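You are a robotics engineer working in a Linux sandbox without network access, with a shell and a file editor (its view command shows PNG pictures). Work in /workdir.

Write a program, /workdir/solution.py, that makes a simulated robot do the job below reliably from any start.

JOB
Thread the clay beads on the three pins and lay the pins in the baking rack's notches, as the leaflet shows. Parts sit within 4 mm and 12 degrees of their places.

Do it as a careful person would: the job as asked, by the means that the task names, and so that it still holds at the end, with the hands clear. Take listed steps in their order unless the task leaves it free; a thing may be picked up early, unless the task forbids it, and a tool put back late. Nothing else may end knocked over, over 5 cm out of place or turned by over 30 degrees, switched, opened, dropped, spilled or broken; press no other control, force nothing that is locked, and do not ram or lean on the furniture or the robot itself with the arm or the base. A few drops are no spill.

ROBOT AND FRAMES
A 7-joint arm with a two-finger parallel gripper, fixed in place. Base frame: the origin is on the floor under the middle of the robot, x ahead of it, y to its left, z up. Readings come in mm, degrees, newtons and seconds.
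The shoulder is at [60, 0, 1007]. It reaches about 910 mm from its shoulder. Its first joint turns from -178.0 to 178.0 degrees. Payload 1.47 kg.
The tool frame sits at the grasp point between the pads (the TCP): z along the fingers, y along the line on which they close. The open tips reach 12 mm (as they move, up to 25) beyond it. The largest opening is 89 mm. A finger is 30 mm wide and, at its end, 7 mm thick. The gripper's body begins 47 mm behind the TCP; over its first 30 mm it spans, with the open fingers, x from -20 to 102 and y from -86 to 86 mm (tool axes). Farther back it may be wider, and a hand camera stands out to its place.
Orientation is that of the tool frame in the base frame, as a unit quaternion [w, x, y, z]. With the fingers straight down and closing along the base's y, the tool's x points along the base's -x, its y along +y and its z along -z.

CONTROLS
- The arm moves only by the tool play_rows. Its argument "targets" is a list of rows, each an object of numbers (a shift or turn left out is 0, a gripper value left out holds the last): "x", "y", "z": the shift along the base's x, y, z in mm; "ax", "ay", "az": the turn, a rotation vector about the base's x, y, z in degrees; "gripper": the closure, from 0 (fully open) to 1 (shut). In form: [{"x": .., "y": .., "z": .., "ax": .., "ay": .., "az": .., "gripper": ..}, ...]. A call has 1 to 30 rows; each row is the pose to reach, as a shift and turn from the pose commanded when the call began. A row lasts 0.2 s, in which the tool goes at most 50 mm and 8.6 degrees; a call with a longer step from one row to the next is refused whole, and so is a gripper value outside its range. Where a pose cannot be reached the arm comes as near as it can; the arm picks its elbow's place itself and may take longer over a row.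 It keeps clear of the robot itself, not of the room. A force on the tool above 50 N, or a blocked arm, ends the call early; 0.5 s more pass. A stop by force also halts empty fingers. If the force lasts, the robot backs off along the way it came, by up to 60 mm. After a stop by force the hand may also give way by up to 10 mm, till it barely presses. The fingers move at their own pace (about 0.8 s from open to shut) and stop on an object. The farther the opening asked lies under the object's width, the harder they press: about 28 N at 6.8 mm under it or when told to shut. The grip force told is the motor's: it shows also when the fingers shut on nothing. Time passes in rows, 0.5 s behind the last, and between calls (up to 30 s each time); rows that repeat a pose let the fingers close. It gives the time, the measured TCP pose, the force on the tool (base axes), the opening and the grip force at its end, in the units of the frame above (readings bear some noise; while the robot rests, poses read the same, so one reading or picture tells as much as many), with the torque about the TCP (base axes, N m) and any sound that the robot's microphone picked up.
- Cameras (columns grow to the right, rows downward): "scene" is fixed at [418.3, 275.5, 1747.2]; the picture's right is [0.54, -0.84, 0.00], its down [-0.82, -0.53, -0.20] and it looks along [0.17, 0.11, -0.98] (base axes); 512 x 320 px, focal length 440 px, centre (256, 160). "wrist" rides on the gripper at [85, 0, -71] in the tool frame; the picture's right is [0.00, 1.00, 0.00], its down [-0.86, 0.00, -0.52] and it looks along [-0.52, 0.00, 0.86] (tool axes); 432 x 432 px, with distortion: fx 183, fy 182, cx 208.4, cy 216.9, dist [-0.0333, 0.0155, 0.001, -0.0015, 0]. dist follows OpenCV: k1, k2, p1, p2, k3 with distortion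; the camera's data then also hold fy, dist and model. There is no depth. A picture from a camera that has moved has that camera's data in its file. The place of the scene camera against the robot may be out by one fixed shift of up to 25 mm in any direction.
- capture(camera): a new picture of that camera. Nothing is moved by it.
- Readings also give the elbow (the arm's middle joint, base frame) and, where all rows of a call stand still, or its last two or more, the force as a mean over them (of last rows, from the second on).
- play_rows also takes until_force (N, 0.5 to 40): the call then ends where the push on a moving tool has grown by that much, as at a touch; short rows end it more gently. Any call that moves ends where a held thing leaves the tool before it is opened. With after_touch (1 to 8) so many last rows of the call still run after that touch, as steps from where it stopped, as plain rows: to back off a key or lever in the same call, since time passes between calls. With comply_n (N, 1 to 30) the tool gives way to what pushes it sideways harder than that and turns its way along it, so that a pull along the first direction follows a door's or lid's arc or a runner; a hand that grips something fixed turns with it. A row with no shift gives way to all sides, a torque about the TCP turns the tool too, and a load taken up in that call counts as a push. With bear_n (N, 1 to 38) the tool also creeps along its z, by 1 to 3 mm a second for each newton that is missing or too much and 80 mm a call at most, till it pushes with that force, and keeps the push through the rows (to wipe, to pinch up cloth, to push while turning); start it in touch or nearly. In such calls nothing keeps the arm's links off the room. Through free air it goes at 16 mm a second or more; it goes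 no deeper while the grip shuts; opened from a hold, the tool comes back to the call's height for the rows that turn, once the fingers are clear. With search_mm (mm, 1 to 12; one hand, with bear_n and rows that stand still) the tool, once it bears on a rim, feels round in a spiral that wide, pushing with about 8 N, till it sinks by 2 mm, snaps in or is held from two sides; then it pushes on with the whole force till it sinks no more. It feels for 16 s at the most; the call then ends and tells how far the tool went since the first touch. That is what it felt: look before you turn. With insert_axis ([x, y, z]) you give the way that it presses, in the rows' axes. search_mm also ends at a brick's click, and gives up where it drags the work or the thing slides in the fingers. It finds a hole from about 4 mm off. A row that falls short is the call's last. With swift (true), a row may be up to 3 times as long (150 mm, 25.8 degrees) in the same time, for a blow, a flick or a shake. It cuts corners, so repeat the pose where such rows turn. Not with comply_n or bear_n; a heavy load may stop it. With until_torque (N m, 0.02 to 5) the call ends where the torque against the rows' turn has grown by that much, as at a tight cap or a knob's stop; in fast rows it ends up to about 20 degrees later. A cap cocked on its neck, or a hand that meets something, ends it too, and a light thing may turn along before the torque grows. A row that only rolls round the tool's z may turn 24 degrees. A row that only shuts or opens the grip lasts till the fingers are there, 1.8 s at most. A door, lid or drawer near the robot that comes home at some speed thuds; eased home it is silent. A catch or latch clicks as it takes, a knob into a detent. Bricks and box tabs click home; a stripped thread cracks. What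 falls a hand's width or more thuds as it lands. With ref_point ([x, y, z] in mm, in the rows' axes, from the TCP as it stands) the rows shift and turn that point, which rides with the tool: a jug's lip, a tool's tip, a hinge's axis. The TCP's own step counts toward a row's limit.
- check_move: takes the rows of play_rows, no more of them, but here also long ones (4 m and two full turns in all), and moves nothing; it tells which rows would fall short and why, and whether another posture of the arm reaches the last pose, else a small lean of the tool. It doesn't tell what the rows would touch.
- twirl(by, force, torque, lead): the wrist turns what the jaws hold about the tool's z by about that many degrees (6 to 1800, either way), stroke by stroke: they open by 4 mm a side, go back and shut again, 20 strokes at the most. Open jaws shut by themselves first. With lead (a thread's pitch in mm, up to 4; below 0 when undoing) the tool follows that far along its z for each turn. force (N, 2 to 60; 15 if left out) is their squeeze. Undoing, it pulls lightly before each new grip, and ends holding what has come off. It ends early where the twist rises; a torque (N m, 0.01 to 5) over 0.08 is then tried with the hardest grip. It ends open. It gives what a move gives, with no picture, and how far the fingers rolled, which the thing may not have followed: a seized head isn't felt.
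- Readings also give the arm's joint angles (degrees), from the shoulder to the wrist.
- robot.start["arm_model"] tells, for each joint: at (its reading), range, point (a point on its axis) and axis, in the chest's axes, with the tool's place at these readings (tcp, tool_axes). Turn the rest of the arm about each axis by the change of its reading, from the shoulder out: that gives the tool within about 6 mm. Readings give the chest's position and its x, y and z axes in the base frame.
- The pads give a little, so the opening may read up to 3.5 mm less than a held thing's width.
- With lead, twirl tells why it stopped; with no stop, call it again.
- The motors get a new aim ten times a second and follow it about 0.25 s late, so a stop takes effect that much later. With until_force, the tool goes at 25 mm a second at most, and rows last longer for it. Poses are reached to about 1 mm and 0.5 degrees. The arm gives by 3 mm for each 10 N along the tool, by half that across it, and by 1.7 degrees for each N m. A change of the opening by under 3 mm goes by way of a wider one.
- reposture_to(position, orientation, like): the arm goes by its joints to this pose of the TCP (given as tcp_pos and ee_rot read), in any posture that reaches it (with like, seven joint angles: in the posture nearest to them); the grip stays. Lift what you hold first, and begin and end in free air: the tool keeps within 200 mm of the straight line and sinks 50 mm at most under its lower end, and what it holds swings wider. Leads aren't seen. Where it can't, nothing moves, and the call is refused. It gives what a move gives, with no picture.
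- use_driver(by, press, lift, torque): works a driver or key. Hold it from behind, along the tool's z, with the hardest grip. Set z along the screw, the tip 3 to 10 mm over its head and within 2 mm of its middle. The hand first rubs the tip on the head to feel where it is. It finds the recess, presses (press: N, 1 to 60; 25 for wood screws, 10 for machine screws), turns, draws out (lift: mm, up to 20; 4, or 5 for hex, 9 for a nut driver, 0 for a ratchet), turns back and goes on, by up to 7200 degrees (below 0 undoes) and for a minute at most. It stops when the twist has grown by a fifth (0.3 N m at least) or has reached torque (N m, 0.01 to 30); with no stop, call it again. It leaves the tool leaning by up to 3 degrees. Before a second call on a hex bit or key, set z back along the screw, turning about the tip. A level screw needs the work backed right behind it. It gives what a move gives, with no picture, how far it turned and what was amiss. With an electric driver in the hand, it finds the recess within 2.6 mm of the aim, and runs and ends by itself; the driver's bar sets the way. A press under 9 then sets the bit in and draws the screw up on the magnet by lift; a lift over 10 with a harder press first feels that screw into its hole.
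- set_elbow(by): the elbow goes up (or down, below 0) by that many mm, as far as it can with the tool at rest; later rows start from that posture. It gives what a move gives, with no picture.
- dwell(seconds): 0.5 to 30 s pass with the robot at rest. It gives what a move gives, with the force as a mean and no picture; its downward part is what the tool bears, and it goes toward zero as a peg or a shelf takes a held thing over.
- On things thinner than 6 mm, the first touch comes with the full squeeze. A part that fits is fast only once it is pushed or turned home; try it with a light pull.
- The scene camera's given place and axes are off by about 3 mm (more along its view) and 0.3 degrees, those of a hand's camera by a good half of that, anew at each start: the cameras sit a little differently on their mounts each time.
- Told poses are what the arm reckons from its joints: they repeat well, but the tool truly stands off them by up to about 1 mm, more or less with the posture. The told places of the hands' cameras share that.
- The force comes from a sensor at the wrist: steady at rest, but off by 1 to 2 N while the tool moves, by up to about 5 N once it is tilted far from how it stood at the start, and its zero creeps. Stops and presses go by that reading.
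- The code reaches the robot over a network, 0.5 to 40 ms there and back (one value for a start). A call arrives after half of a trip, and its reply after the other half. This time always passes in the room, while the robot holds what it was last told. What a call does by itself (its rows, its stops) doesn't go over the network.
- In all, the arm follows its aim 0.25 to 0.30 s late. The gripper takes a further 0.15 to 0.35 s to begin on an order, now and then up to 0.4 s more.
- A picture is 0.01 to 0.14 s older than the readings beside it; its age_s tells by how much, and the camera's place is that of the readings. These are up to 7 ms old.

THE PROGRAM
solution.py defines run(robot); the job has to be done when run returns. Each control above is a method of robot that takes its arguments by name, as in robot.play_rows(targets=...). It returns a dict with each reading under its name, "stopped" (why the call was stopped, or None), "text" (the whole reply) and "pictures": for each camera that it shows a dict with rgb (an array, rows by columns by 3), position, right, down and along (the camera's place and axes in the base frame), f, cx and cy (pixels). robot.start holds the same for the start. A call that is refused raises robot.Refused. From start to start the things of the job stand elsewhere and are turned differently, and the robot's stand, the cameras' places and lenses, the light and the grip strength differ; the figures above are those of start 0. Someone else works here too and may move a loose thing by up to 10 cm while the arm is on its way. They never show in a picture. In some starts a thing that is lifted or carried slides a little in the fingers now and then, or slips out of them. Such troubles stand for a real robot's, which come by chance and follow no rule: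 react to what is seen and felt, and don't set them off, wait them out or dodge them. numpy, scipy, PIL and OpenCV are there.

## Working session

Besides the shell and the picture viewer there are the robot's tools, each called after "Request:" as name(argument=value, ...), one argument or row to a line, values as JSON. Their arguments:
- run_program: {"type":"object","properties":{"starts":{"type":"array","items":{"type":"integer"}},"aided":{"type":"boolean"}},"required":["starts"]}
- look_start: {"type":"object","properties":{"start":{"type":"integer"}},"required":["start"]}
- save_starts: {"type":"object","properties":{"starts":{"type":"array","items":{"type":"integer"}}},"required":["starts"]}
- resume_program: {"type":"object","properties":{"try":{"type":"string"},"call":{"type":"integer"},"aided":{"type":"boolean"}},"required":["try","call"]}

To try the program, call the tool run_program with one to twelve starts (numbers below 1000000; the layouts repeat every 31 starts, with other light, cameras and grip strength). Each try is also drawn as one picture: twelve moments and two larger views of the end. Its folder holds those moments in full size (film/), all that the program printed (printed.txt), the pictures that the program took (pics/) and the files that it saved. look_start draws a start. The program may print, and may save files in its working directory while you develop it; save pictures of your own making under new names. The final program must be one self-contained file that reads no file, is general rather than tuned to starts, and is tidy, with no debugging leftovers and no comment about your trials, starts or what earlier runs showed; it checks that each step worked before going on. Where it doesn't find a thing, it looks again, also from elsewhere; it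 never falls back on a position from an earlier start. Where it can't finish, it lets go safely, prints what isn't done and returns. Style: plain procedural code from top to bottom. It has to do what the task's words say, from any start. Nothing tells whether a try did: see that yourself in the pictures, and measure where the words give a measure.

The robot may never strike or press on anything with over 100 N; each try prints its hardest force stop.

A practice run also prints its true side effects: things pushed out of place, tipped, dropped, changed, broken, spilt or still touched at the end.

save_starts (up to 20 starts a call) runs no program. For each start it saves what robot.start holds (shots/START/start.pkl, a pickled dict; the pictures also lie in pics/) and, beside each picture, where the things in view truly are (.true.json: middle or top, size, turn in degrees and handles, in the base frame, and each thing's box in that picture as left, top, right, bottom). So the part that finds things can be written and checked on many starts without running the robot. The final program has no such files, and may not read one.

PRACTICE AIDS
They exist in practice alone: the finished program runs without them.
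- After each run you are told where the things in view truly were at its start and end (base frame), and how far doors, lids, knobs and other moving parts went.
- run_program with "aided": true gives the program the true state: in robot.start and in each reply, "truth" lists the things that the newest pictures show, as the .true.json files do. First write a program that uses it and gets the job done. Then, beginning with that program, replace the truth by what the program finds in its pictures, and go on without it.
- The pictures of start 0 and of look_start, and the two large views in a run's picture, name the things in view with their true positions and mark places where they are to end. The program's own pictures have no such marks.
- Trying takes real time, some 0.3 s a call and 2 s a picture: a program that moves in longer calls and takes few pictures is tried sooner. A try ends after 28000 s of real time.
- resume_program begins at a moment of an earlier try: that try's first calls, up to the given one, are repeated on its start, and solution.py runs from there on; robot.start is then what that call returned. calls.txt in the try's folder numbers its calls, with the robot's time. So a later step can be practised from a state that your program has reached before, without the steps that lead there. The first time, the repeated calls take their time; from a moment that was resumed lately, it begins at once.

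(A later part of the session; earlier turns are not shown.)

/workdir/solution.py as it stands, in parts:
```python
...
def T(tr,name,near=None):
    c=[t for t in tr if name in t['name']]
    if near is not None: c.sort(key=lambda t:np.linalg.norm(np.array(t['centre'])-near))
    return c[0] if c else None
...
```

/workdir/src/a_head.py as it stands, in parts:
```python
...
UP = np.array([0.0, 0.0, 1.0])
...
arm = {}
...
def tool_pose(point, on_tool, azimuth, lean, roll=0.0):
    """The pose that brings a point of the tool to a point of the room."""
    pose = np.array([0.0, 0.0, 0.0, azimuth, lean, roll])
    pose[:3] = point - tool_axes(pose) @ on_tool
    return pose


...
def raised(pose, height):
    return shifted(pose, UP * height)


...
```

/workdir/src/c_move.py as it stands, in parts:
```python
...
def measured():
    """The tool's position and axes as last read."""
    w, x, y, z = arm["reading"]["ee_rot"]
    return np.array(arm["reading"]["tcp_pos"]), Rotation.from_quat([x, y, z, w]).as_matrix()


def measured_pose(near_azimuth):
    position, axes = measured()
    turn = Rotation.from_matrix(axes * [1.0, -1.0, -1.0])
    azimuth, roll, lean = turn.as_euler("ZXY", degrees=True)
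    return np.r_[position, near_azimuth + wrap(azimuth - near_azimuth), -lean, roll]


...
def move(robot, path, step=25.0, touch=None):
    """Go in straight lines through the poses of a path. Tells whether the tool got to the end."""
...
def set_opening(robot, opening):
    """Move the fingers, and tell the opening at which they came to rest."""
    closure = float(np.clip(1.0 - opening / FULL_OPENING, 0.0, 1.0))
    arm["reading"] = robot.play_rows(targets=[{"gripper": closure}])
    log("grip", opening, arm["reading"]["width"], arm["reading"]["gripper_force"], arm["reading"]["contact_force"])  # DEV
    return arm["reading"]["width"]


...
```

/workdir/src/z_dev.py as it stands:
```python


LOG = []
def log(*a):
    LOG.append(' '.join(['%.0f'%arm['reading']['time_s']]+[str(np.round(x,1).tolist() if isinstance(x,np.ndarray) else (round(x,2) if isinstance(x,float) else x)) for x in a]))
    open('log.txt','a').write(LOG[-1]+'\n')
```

```bash
cd /workdir && sed -n '/^10[4-9] \|^11[0-7] /p' runs/011_start6/log.txt | cut -c1-200 | tail -9; sed -n '/^11[4-6] /p' runs/011_start6/calls.txt | head -3; grep -n -B3 -A3 "left the tool\|the held" runs/011_start6/calls.txt | cut -c1-300 | head -20; echo; sed -n '/^2[0-9] \|^3[0-9] /p' runs/011_start19/log.txt | cut -c1-170 | head -24; grep HELD runs/011_start22/log.txt
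```

```text
108 at [517.5, -64.0, 916.9, -8.0, 75.0, 0.0] [0.2, 0.3, 0.1, -0.1, -0.1, 0.2] [-8.0, 23.0, 0.0, 163.0, 0.0, -81.0, 0.0] [1.8, -1.8, 0.7] 37.7 
109 grip 20 19.5 0.1 [1.7, -1.4, 1.0]
112 at [567.0, -71.0, 891.9, -8.0, 75.0, 0.0] [-0.0, -0.8, -0.4, -0.1, -0.1, 0.2] [-8.0, 32.0, -0.0, 152.0, 0.0, -78.0, 0.0] [1.2, -2.1, 0.6] 19.5 
114 grip 0 3.6 25.0 [1.3, -2.1, 1.1]
116 SHORT [557.1, -69.6, 966.9, -8.0, 75.0, 0.0] [-0.7, 0.2, 0.5, -0.1, -0.1, 0.2] [-8.0, 12.0, -0.0, 159.0, 0.0, -65.0, 0.0] [1.6, -1.7, 0.8] 0.0 stopped in row 7: the held thing left the tool; the c
116 HELD lift [-138.3, 0.8, 61.0] 0 [579.0, -73.0, 818.0] 0.0
116 leg [-8.0, -6.0, -0.0, 160.0, 0.0, -49.0, -0.0]
117 at [556.4, -69.4, 1040.0, -8.1, 74.9, 0.2] [-0.2, -0.3, -0.4, -0.1, -0.1, -0.1] [-8.0, -6.0, -0.0, 160.0, 0.0, -49.0, -0.0] [2.0, -2.0, 0.5] 0.0 
117 leg [-8.0, 9.0, -0.0, 103.0, 0.0, 68.0, -0.0]

20 at [483.1, 51.5, 931.9, 6.9, 5.0, 0.0] [-0.2, 0.8, -0.6, -0.1, 0.1, 0.0] [6.0, -9.0, 1.0, 135.0, 0.0, 50.0, 0.0] [-0.4, 0.3, -0.1] 37.6 
20 leg [-40.0, -5.0, -1.0, 153.0, -68.0, -22.0, 45.0]
22 at [488.1, -166.6, 920.0, -11.1, 45.0, 0.0] [0.2, 0.0, -0.1, -0.1, -0.1, 0.2] [-38.0, -5.0, -2.0, 153.0, -68.0, -22.0, 45.0] [0.7, 0.1, 0.7] 37.6 
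22 leg [-32.0, 16.0, -0.0, 159.0, -23.0, -40.0, 3.0]
24 at [488.1, -166.6, 820.3, -11.1, 45.0, 0.0] [0.0, -0.1, -0.2, 0.0, 0.1, 0.3] [-30.0, 16.0, -2.0, 159.0, -24.0, -40.0, 4.0] [0.6, -0.1, 0.7] 37.6 
24 grasp orange [488.1, -166.6, 770.3, -11.1, 45.0, 0.0] 9.73
25 at [488.1, -166.6, 795.3, -11.1, 45.0, 0.0] [0.6, -0.8, 0.5, -0.0, 0.1, 0.1] [-29.0, 22.0, -2.0, 157.0, -21.0, -45.0, 2.0] [0.4, 0.1, 0.6] 37.6 
27 at [488.1, -166.6, 770.3, -11.1, 45.0, 0.0] [0.1, -0.6, 0.1, -0.0, -0.2, -0.2] [-28.0, 29.0, -3.0, 156.0, -19.0, -49.0, -0.0] [0.7, 0.3, 0.7] 37.6 
28 grip 0 19.6 27.7 [0.7, 0.3, 0.6]
29 at [488.1, -166.6, 820.3, -11.1, 45.0, 0.0] [-0.2, 0.9, -0.4, -0.0, -0.3, -0.3] [-30.0, 16.0, -2.0, 159.0, -23.0, -40.0, 4.0] [0.5, 0.4, 0.6] 19.6 
29 HELD lifted [-8.9, -0.2, 19.2] 0 [495.0, -167.0, 800.0] 19.6
29 leg [-39.0, -9.0, 0.0, 135.0, -123.0, -23.0, 104.0]
32 at [488.0, -166.4, 980.0, -11.1, 44.9, -0.1] [-0.5, -0.5, 0.4, 0.0, -0.1, -0.1] [-42.0, -9.0, 2.0, 134.0, -123.0, -24.0, 104.0] [0.4, 0.0, 0.4] 19.6 
32 leg [34.0, -11.0, 1.0, 144.0, -64.0, 46.0, 113.0]
32 REFUSED [471.5, 151.1, 931.3, -31.2, 45.0, 0.0]
32 check would fall short: row 9 (row 9: joint 2, 7 at its end (1 is at the shoulder); short by 13.0 mm and 1.0 degrees; another posture of the arm reaches the last pose)
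32 leg [30.0, -18.0, 1.0, 152.0, -69.0, 36.0, 107.0]
32 REFUSED [457.9, 142.9, 931.3, -21.2, 45.0, 0.0]
32 check every row is in reach
35 at [457.9, 142.9, 931.3, -21.2, 45.0, 0.0] [-0.3, 0.3, -0.6, -0.1, -0.1, -0.0] [-69.0, -73.0, 69.0, 135.0, -110.0, -48.0, 171.0] [0.5, 0.2, 0.6] 19.6 
35 HELD side [-8.5, -0.7, 19.4] 0 [465.0, 141.0, 911.0] 19.6
36 at [422.6, 52.0, 931.3, -21.2, 45.0, 0.0] [0.2, -0.2, 0.4, 0.1, -0.0, 0.1] [-67.0, -68.0, 58.0, 154.0, -104.0, -44.0, 145.0] [0.7, 0.2, 0.8] 19.6 
38 at [505.4, 72.6, 922.3, -21.2, 45.0, 0.0] [-0.0, 0.0, 0.3, 0.1, -0.0, 0.1] [-81.0, -63.0, 71.0, 138.0, -99.0, -41.0, 148.0] [0.8, 0.2, 0.7] 19.6 
38 HELD above [-9.1, -0.8, 18.6] 0 [512.0, 71.0, 903.0] 19.6
27 HELD lifted [-9.6, -0.0, 19.8] 0 [540.0, -215.0, 799.0] 19.9
34 HELD side [-9.0, 0.5, 17.5] 2 [539.0, 144.0, 913.0] 19.5
37 HELD above [-9.1, -0.3, 17.2] 1 [573.0, 65.0, 902.0] 19.5
63 HELD lifted [-8.7, 0.1, 19.3] 0 [667.0, -156.0, 800.0] 19.9
68 HELD side [-8.6, 0.2, 19.9] 0 [540.0, 143.0, 911.0] 19.9
72 HELD above [-8.3, -0.1, 18.3] 1 [572.0, 65.0, 903.0] 19.5
```

```bash
cd /workdir && grep -n -E " (10[89]|11[0-6])(\.[0-9])? ?s" runs/011_start6/calls.txt | cut -c1-150 | head; cat > dev/t10.py <<'E'
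def run(robot):
    arm['reading']=robot.start; arm['pose']=measured_pose(0.)
    tip=np.array([579.,-73,886])
    def rep(what):
        tr=robot.capture(camera='wrist')['truth']; p,R=measured()
        t=min([t for t in tr if 'baking pin' in t['name']],key=lambda t:np.linalg.norm(np.array(t['centre'][:2])-tip[:2]))
        print(what,t['centre'],t['tilt'],np.round(R.T@(np.array(t['centre'])-p),1),arm['reading']['width'],arm['reading']['contact_force'],arm['reading']['stopped'])
    for cover in (13,13,11,9,7,16):
        g=tool_pose(tip-UP*cover,np.array([-15.,0,17]),-8,75)
        move(robot,[g],step=5,touch=4); set_opening(robot,0); print('cover',cover,arm['reading']['width'])
        move(robot,[raised(g,12)],step=12); rep('12')
        arm['reading']=robot.dwell(seconds=5); rep('dwell')
        move(robot,[g],step=4); set_opening(robot,20)
E
cat src/a_head.py src/b_clear.py src/c_move.py src/z_dev.py dev/t10.py > solution.py; sed -n 84,94p runs/011_start6/calls.txt | cut -c1-140
```

```text
87:87 108.1 s reposture_to
88:88 109.3 s play_rows
89:89 109.3 s capture
90:90 112.3 s play_rows
91:91 113.7 s play_rows
92:92 116.1 s play_rows
93:93 116.1 s capture
84 103.5 s reposture_to
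85 103.5 s capture
86 106.6 s reposture_to
87 108.1 s reposture_to
88 109.3 s play_rows
89 109.3 s capture
90 112.3 s play_rows
91 113.7 s play_rows
92 116.1 s play_rows
93 116.1 s capture
94 117.3 s reposture_to
```

```bash
cd /workdir && ls && wc -l src/* dev/* && cat src/a_head.py src/b_clear.py
```

```text
dev
pics
runs
shots
solution.py
src
start0
view
  110 src/a_head.py
   95 src/b_clear.py
  241 src/c_move.py
    6 src/z_dev.py
  168 dev/aided.py
   47 dev/base.py
   29 dev/cam.py
   50 dev/common.py
    2 dev/ev.sh
   14 dev/kin.py
   15 dev/montage.py
   22 dev/shots.py
   14 dev/stats.py
   10 dev/t1.py
   13 dev/t10.py
   18 dev/t2.py
    9 dev/t3.py
    7 dev/t4.py
    8 dev/t5.py
   10 dev/t6.py
  105 dev/t7.py
    9 dev/t8.py
   19 dev/t9.py
 1021 total
"""Thread nine clay beads on three pins and lay the pins in the baking rack, as the leaflet shows.

Lengths are in mm, angles in degrees. A tool pose is [x, y, z, azimuth, lean, roll]: the fingers
lean from straight down toward the azimuth, the hand camera rides on the side that the azimuth
points to, and the roll turns all that about the azimuth's line. A thing on the table has a
place [x, y, yaw].
"""
import itertools

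import cv2
import numpy as np
from scipy.spatial.transform import Rotation

UP = np.array([0.0, 0.0, 1.0])
TABLE = 740.0
SHOULDER = np.array([60.0, 0.0, 1007.0])
FULL_OPENING = 88.7
FINGER_TIP = 25.0
FINGER_HALF_WIDTH = 15.0
CAMERA_ON_TOOL = np.array([85.0, 0.0, -71.0])
WIDE_BERTH = 22.0

# The leaflet. The rack's x runs from the handles to the tips, its y from the FRONT label back.
LEAFLET = [(50.0, ("orange", "purple", "white")),
           (0.0, ("blue", "yellow", "green")),
           (-50.0, ("red", "white", "red"))]
PIN_TIP_X = 55.0
BEAD_XS = np.array([-19.5, 2.5, 24.5])

# The parts. Heights are over the table.
PIN_LENGTH = 136.0
WIRE_RADIUS = 1.75
STANDING_TIP = 146.0
STANDING_COLLAR = 59.0
LYING_AXIS = 34.0
HOLE_YS = (-50.0, 0.0, 50.0)
BEAD_LENGTH = 20.0
MAT_HALF = np.array([155.0, 250.0])

# What the program knows: the arm's state and the things on the table.
arm = {}
world = {}


class GiveUp(Exception):
    """The job cannot be finished."""


# ---------------------------------------------------------------- geometry

def wrap(angle):
    return (angle + 180.0) % 360.0 - 180.0


def heading(azimuth):
    return np.array([np.cos(np.radians(azimuth)), np.sin(np.radians(azimuth)), 0.0])


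def azimuth_of(vector):
    return float(np.degrees(np.arctan2(vector[1], vector[0])))


def outward(point):
    """The azimuth from the shoulder to a point."""
    return azimuth_of(np.asarray(point)[:2] - SHOULDER[:2])


def axes_of(place):
    return np.column_stack([heading(place[2]), heading(place[2] + 90.0), UP])


def from_place(place, points):
    return np.asarray(points, float) @ axes_of(place).T + [place[0], place[1], TABLE]


def to_place(place, points):
    return (np.asarray(points, float) - [place[0], place[1], TABLE]) @ axes_of(place)


def tool_axes(pose):
    turn = Rotation.from_euler("ZXY", [pose[3], pose[5], -pose[4]], degrees=True)
    return turn.as_matrix() * [1.0, -1.0, -1.0]


def tool_pose(point, on_tool, azimuth, lean, roll=0.0):
    """The pose that brings a point of the tool to a point of the room."""
    pose = np.array([0.0, 0.0, 0.0, azimuth, lean, roll])
    pose[:3] = point - tool_axes(pose) @ on_tool
    return pose


def shifted(pose, shift):
    return pose + np.r_[shift, 0.0, 0.0, 0.0]


def raised(pose, height):
    return shifted(pose, UP * height)


def steps_between(start, goal, step, turn):
    """Poses from start (left out) to goal, at most step and turn apart."""
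    change = goal - start
    count = int(max(1, np.ceil(np.linalg.norm(change[:3]) / step),
                    np.ceil((np.linalg.norm(change[3:5]) + abs(change[5])) / turn)))
    return [start + change * (k + 1) / count for k in range(count)]


def steps_along(path, step, turn):
    return [pose for a, b in zip(path, path[1:]) for pose in steps_between(a, b, step, turn)]


# ---------------------------------------------------------------- room to move

def balls(start, end, radius, count):
    return [(*point, radius) for point in np.linspace(start, end, count)]


def hand_balls(opening):
    """The fingers, the hand, its camera and the wrist as balls in the tool frame."""
    half = opening / 2.0
    hand = []
    for side, x in itertools.product((-1, 1), (-11.5, -4.0, 4.0, 11.5)):
        hand += balls((x, side * (half + 3.5), 21.5), (x, side * (half + 5.0), 0.0), 4.0, 4)
    for side, x in itertools.product((-1, 1), (-8.0, 8.0)):
        hand += balls((x, side * (half + 8), -8), (x, side * (half + 12), -35), 10.0, 3)
        hand += balls((x, side * (half + 22), -45), (x, side * (52 + half / 2), -75), 11.0, 3)
    hand += balls((0, -38, -66), (0, 38, -66), 22.0, 5)
    hand += balls((0, -28, -95), (0, 28, -95), 30.0, 3)
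    hand += balls((0, -18, -130), (0, 18, -130), 38.0, 2)
    hand += balls((-38, 0, -108), (-38, 0, -135), 23.0, 2)
    hand += balls((45, 0, -122), (75, 0, -98), 12.0, 3) + [(93.0, 0.0, -82.0, 24.0)]
    hand += balls((0, 0, -165), (0, 0, -250), 42.0, 3)
    hand += [(*(76.0 * heading(a) - 247.0 * UP), 46.0) for a in range(0, 360, 45)]
    return np.array(hand)


def box(place, low, high, tilt=0.0):
    """A box, given by two corners in a place's frame, tilted about that frame's y."""
    axes = axes_of(place) @ Rotation.from_euler("y", tilt, degrees=True).as_matrix()
    low, high = np.array(low, float), np.array(high, float)
    return from_place(place, [0, 0, 0]) + axes @ (low + high) / 2.0, axes, (high - low) / 2.0


def obstacles(but=()):
    """Boxes round all that the hand must not touch, but for the things named."""
    mat, rack, block = world["mat"], world.get("rack"), world.get("block")
    leaflet_foot = [*from_place(mat, [MAT_HALF[0] - 8.0, 0, 0])[:2], mat[2]]
    boxes = [box(mat, (-2000, -900, -800), (2000, -348, 2000)),
             box(mat, (370, -900, -800), (900, 2000, 2000)),
             box(leaflet_foot, (0, -230, -20), (200, 900, 315), tilt=30.0),
             box(mat, (-150, 315, 0), (150, 800, 42))]
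    if rack is not None and "rack" not in but:
        boxes += [box(rack, (-50, -85, 0), (50, 85, 6)), box(rack, (-40, -75, 0), (40, 75, 46))]
        boxes += [box(rack, (-82, y - 6, 28), (57, y + 6, 40)) for y in world["laid"]]
    if block is not None:
        boxes.append(box(block, (-30, -75, 0), (30, 75, 28)))
        for y, beads in world["standing"].items():
            if y not in but:
                top = STANDING_COLLAR + BEAD_LENGTH * len(beads)
                boxes.append(box(block, (-2, y - 2, 0), (2, y + 2, STANDING_TIP)))
                boxes.append(box(block, (-8, y - 8, 0), (8, y + 8, top)))
    for bead in world["beads"]:
        if not any(bead is other for other in but):
            place = [*bead["centre"][:2], 0.0]
            boxes.append(box(place, (-9, -9, 0), (9, 9, bead["centre"][2] + 10.0 - TABLE)))
    return boxes


def gaps(positions, axes, shape, boxes):
    """For each place of the tool, the least gap between a shape of balls and the boxes or the table."""
    points = np.einsum("kij,bj->kbi", axes, shape[:, :3]) + positions[:, None]
    radii = shape[:, 3]
    gap = (points[..., 2] - TABLE - radii)[:, radii > 10.5].min(1)
    for middle, box_axes, half in boxes:
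        outside = np.abs((points - middle) @ box_axes) - half
        distance = np.linalg.norm(np.maximum(outside, 0.0), axis=-1) + np.minimum(outside.max(-1), 0)
        gap = np.minimum(gap, (distance - radii).min(1))
    return gap


def clearance(poses, shape, boxes):
    axes = np.array([tool_axes(pose) for pose in poses])
    return gaps(np.array(poses)[:, :3], axes, shape, boxes).min()


def spare_reach(pose):
    """How much farther the arm could stretch at this pose."""
    along = tool_axes(pose)[:, 2]
    back = pose[:3] - 247.0 * along - SHOULDER
    depth = back @ along
    return 649.0 - np.hypot(depth, np.linalg.norm(back - depth * along) - 76.0)


def roomy(options, room, wanted):
    """The options with the room wanted, in their order, then the tighter ones, the best first."""
    tight = []
    for option in options:
        gap = room(option)
        if gap >= wanted:
            yield option
        elif gap > 0.0:
            tight.append((gap, option))
    for _, option in sorted(tight, key=lambda entry: -entry[0]):
        yield option
```

```bash
cd /workdir && cat src/c_move.py src/z_dev.py && cat dev/t10.py
```

```text
# ---------------------------------------------------------------- the arm's joints

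def forward(postures):
    """The tool's positions and axes for rows of joint angles."""
    model = arm["model"]
    count = len(postures)
    positions = np.tile(model["tcp"], (count, 1))
    turns = Rotation.from_matrix(np.tile(model["tool_axes"].T, (count, 1, 1)))
    for k in reversed(range(7)):
        change = np.outer(postures[:, k] - model["at"][k], model["axis"][k])
        turn = Rotation.from_rotvec(change, degrees=True)
        positions = turn.apply(positions - model["point"][k]) + model["point"][k]
        turns = turn * turns
    return positions + arm["reading"]["chest position"], turns


def solve_posture(pose, joints):
    """Joint angles near these that reach a pose with the elbow up, and how awkward they are."""
    low, high = arm["model"]["range"].T + [[8.0], [-8.0]]
    wanted = Rotation.from_matrix(tool_axes(pose)).inv()
    for _ in range(40):
        postures = joints + np.vstack([np.zeros(7), 0.01 * np.eye(7)])
        positions, turns = forward(postures)
        errors = np.hstack([positions - pose[:3], 5.0 * (turns * wanted).as_rotvec(degrees=True),
                            postures * [0.002, 0.0, 0.02, 0.0, 0.002, 0.0, 0.002],
                            0.3 * (postures - np.clip(postures, low, high))])
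        slope = (errors[1:] - errors[0]).T / 0.01
        step = np.linalg.solve(slope.T @ slope + 1e-4 * np.eye(7), -slope.T @ errors[0])
        if np.abs(step).max() < 0.1:
            break
        joints = joints + step * min(1.0, 20.0 / np.abs(step).max())
    reached = np.linalg.norm(errors[0, :6]) < 1.0 and np.abs(errors[0, 13:]).max() < 0.9
    return joints, np.linalg.norm(errors[0, 6:]) if reached and abs(joints[2]) < 60.0 else np.inf


def posture_for(pose, near):
    """The handiest posture for a pose, for an arm that comes from the posture near, or None."""
    out = outward(pose)
    roll = wrap(out - pose[3])
    seeds = [near] + [np.array([out, 20.0, 0.0, 110.0, twist, bend, np.clip(last, -160.0, 160.0)])
                      for twist, bend, last in ((0.0, 40.0, roll), (0.0, -30.0, roll),
                                                (-70.0 * np.sign(roll), 40.0, roll * 2.0),
                                                (0.0, 40.0, roll - 360.0 * np.sign(roll)))]
    solved = [solve_posture(pose, seed) for seed in seeds]
    costs = [awkward + 0.001 * np.abs(joints - near).max() for joints, awkward in solved]
    return solved[np.argmin(costs)][0] if np.isfinite(min(costs)) else None


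def swept(start, goal):
    """The tool's positions and axes while the joints go evenly from one posture to another."""
    positions, turns = forward(np.linspace(start, goal, 3 + int(np.abs(goal - start).sum() / 6.0)))
    return positions, turns.as_matrix()


# ---------------------------------------------------------------- moving

def measured():
    """The tool's position and axes as last read."""
    w, x, y, z = arm["reading"]["ee_rot"]
    return np.array(arm["reading"]["tcp_pos"]), Rotation.from_quat([x, y, z, w]).as_matrix()


def measured_pose(near_azimuth):
    position, axes = measured()
    turn = Rotation.from_matrix(axes * [1.0, -1.0, -1.0])
    azimuth, roll, lean = turn.as_euler("ZXY", degrees=True)
    return np.r_[position, near_azimuth + wrap(azimuth - near_azimuth), -lean, roll]


def arrived(robot, pose):
    """After a call that was to end at a pose: let the arm settle, and tell whether it is there."""
    stopped = arm["reading"]["stopped"]
    if not stopped and np.linalg.norm(measured()[0] - pose[:3]) > 1.5:
        log("settle", measured_pose(pose[3]) - pose)  # DEV
        arm["reading"] = robot.dwell(seconds=1.0)
    miss = measured_pose(pose[3]) - pose
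    there = not stopped and np.linalg.norm(miss[:3]) < 5.0 and np.abs(miss[3:]).max() < 3.0
    arm["pose"] = pose + (0.25 if there else 1.0) * miss
    log("at" if there else "SHORT", pose, miss, np.round(arm["reading"]["joint angles"]), arm["reading"]["contact_force"], arm["reading"]["width"], str(stopped or "")[:60])  # DEV
    return there


def rows_for(poses):
    """Rows that take the tool from the commanded pose through these poses."""
    start = arm["pose"]
    rows = []
    for pose in poses:
        turn = Rotation.from_matrix(tool_axes(pose) @ tool_axes(start).T).as_rotvec(degrees=True)
        rows.append(dict(zip(("x", "y", "z", "ax", "ay", "az"),
                             map(float, np.r_[pose[:3] - start[:3], turn]))))
    return rows


def move(robot, path, step=25.0, touch=None):
    """Go in straight lines through the poses of a path. Tells whether the tool got to the end."""
    poses = steps_along([arm["pose"], *path], step, 6.0)
    guard = {} if touch is None else {"until_force": touch}
    for first in range(0, len(poses), 30):
        part = poses[first:first + 30]
        arm["reading"] = robot.play_rows(targets=rows_for(part), **guard)
        if not arrived(robot, part[-1]):
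            return False
    return True


def set_opening(robot, opening):
    """Move the fingers, and tell the opening at which they came to rest."""
    closure = float(np.clip(1.0 - opening / FULL_OPENING, 0.0, 1.0))
    arm["reading"] = robot.play_rows(targets=[{"gripper": closure}])
    log("grip", opening, arm["reading"]["width"], arm["reading"]["gripper_force"], arm["reading"]["contact_force"])  # DEV
    return arm["reading"]["width"]


def unwound(pose):
    """The same pose, with its azimuth within half a turn of outward."""
    return np.r_[pose[:3], outward(pose) + wrap(pose[3] - outward(pose)), pose[4:]]


def over(pose, height):
    """A pose at least that high over the table, drawn in toward the shoulder if the reach asks for it."""
    via = raised(pose, max(0.0, TABLE + height - pose[2]))
    while spare_reach(via) < 30.0 and np.linalg.norm(via[:2] - SHOULDER[:2]) > 350.0:
        via = shifted(via, -10.0 * heading(outward(via)))
    return via


def plans(start, joints, goal, last):
    """Lists of stops (pose, posture) from a start to a goal: the direct way, then ever higher ones."""
    yield [(start, joints), (goal, last)]
    for height in (120.0, 180.0, 240.0, 300.0, 360.0):
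        ups, downs = [], []
        for vias, pose, near in ((ups, start, joints), (downs, goal, last)):
            via = over(pose, height)
            posture, awkward = solve_posture(via, near)
            if np.isfinite(awkward) and via[2] > pose[2] + 10.0:
                vias.append((via, posture))
        for vias in (downs, ups, ups + downs):
            if vias:
                yield [(start, joints), *vias, (goal, last)]


def leg_room(stop, next_stop, shape, boxes):
    """The room to spare between two stops, both by the joints and in a straight line.

    Close to either stop, the room that the hand has there is enough.
    """
    line = [stop[0], *steps_between(stop[0], next_stop[0], 12.0, 5.0)]
    straight = np.array(line)[:, :3], np.array([tool_axes(pose) for pose in line])
    curved = swept(stop[1], next_stop[1])
    if (np.linalg.norm(curved[0][:, None] - straight[0], axis=-1).min(1).max() > 170.0
            or curved[0][:, 2].min() < straight[0][:, 2].min() - 40.0):
        return -np.inf
    spare = np.inf
    for positions, axes in (straight, curved):
        gap = np.minimum(gaps(positions, axes, shape, boxes), positions[:, 2] - FINGER_TIP - TABLE)
        needed = np.full(len(gap), WIDE_BERTH)
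        for end in (0, -1):
            away = np.linalg.norm(positions - positions[end], axis=1)
            needed = np.minimum(needed, gap[end] - 3.0 + 0.1 * away)
        spare = min(spare, (gap - needed).min())
    return spare


def route(start, joints, goal, shape, boxes):
    """The stops of a clear way from a start to a goal, or None."""
    def room(stops):
        vias = [clearance([pose], shape, boxes) - WIDE_BERTH for pose, _ in stops[1:-1]]
        return 8.0 + min(vias + [leg_room(a, b, shape, boxes) for a, b in zip(stops, stops[1:])])

    last = posture_for(goal, joints)
    if last is None:
        return None
    return next(roomy(plans(unwound(start), joints, unwound(goal), last), room, 8.0), None)


def go_by_joints(robot, pose, posture):
    x, y, z, w = Rotation.from_matrix(tool_axes(pose)).as_quat()
    log("leg", np.round(posture))  # DEV
    try:
        arm["reading"] = robot.reposture_to(position=pose[:3].tolist(), like=posture.tolist(),
                                            orientation=[float(v) for v in (w, x, y, z)])
    except robot.Refused:
        log("REFUSED", pose)  # DEV
        return False
    return arrived(robot, pose)


def go_straight(robot, pose):
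    arm["pose"] = unwound(arm["pose"])
    verdict = robot.check_move(targets=rows_for(steps_between(arm["pose"], pose, 40.0, 15.0)))
    log("check", verdict["text"])  # DEV
    return str(verdict.get("would fall short", "no")).startswith("no") and move(robot, [pose], step=35.0)


def travel(robot, goal, then=(), load=()):
    """Take the hand to a pose from which it can go on through the poses in then.

    load holds balls for what it carries. Tells whether the hand is there.
    """
    shape = np.vstack([hand_balls(arm["reading"]["width"]), *load])
    for _ in range(4):
        stops = route(arm["pose"], np.array(arm["reading"]["joint angles"]), goal, shape, obstacles())
        if stops is None or any(np.isinf(solve_posture(pose, stops[-1][1])[1]) for pose in then):
            log("no route", goal, stops is None)  # DEV
            return False
        for pose, posture in stops[1:]:
            if not go_by_joints(robot, pose, posture):
                if arm["reading"]["stopped"] or not go_straight(robot, pose):
                    return False
                break
        if pose is stops[-1][0]:
            arm["pose"][3] = goal[3] + wrap(arm["pose"][3] - goal[3])
            return True
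    return False


def rest_pose():
    """A pose in free air from which the hand camera sees the whole mat."""
    azimuth = outward(world["mat"])
    return np.r_[SHOULDER[:2] + 470.0 * heading(azimuth)[:2], TABLE + 320.0, azimuth, 15.0, 0.0]


def read_start(robot):
    arm["reading"] = robot.start
    arm["pose"] = measured_pose(180.0)
    arm["model"] = {key: np.array(robot.start["arm_model"][key], float)
                    for key in ("at", "range", "point", "axis", "tcp", "tool_axes")}


def leave_start(robot):
    """Go to the rest pose: first clear of the wall, then unwinding the wrist and raising the elbow."""
    rest = rest_pose()
    move(robot, [np.r_[rest[:3], arm["pose"][3:]]], step=40.0)
    unwinding = arm["pose"][3] + arm["reading"]["joint angles"][6]
    move(robot, [np.r_[rest[:3], unwinding + wrap(rest[3] - unwinding), 0.0, 0.0]])
    arm["reading"] = robot.set_elbow(by=300.0)
    arrived(robot, arm["pose"])
    if not travel(robot, rest):
        raise GiveUp("the arm finds no way to the mat")


LOG = []
def log(*a):
    LOG.append(' '.join(['%.0f'%arm['reading']['time_s']]+[str(np.round(x,1).tolist() if isinstance(x,np.ndarray) else (round(x,2) if isinstance(x,float) else x)) for x in a]))
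    open('log.txt','a').write(LOG[-1]+'\n')
def run(robot):
    arm['reading']=robot.start; arm['pose']=measured_pose(0.)
    tip=np.array([579.,-73,886])
    def rep(what):
        tr=robot.capture(camera='wrist')['truth']; p,R=measured()
        t=min([t for t in tr if 'baking pin' in t['name']],key=lambda t:np.linalg.norm(np.array(t['centre'][:2])-tip[:2]))
        print(what,t['centre'],t['tilt'],np.round(R.T@(np.array(t['centre'])-p),1),arm['reading']['width'],arm['reading']['contact_force'],arm['reading']['stopped'])
    for cover in (13,13,11,9,7,16):
        g=tool_pose(tip-UP*cover,np.array([-15.,0,17]),-8,75)
        move(robot,[g],step=5,touch=4); set_opening(robot,0); print('cover',cover,arm['reading']['width'])
        move(robot,[raised(g,12)],step=12); rep('12')
        arm['reading']=robot.dwell(seconds=5); rep('dwell')
        move(robot,[g],step=4); set_opening(robot,20)
```

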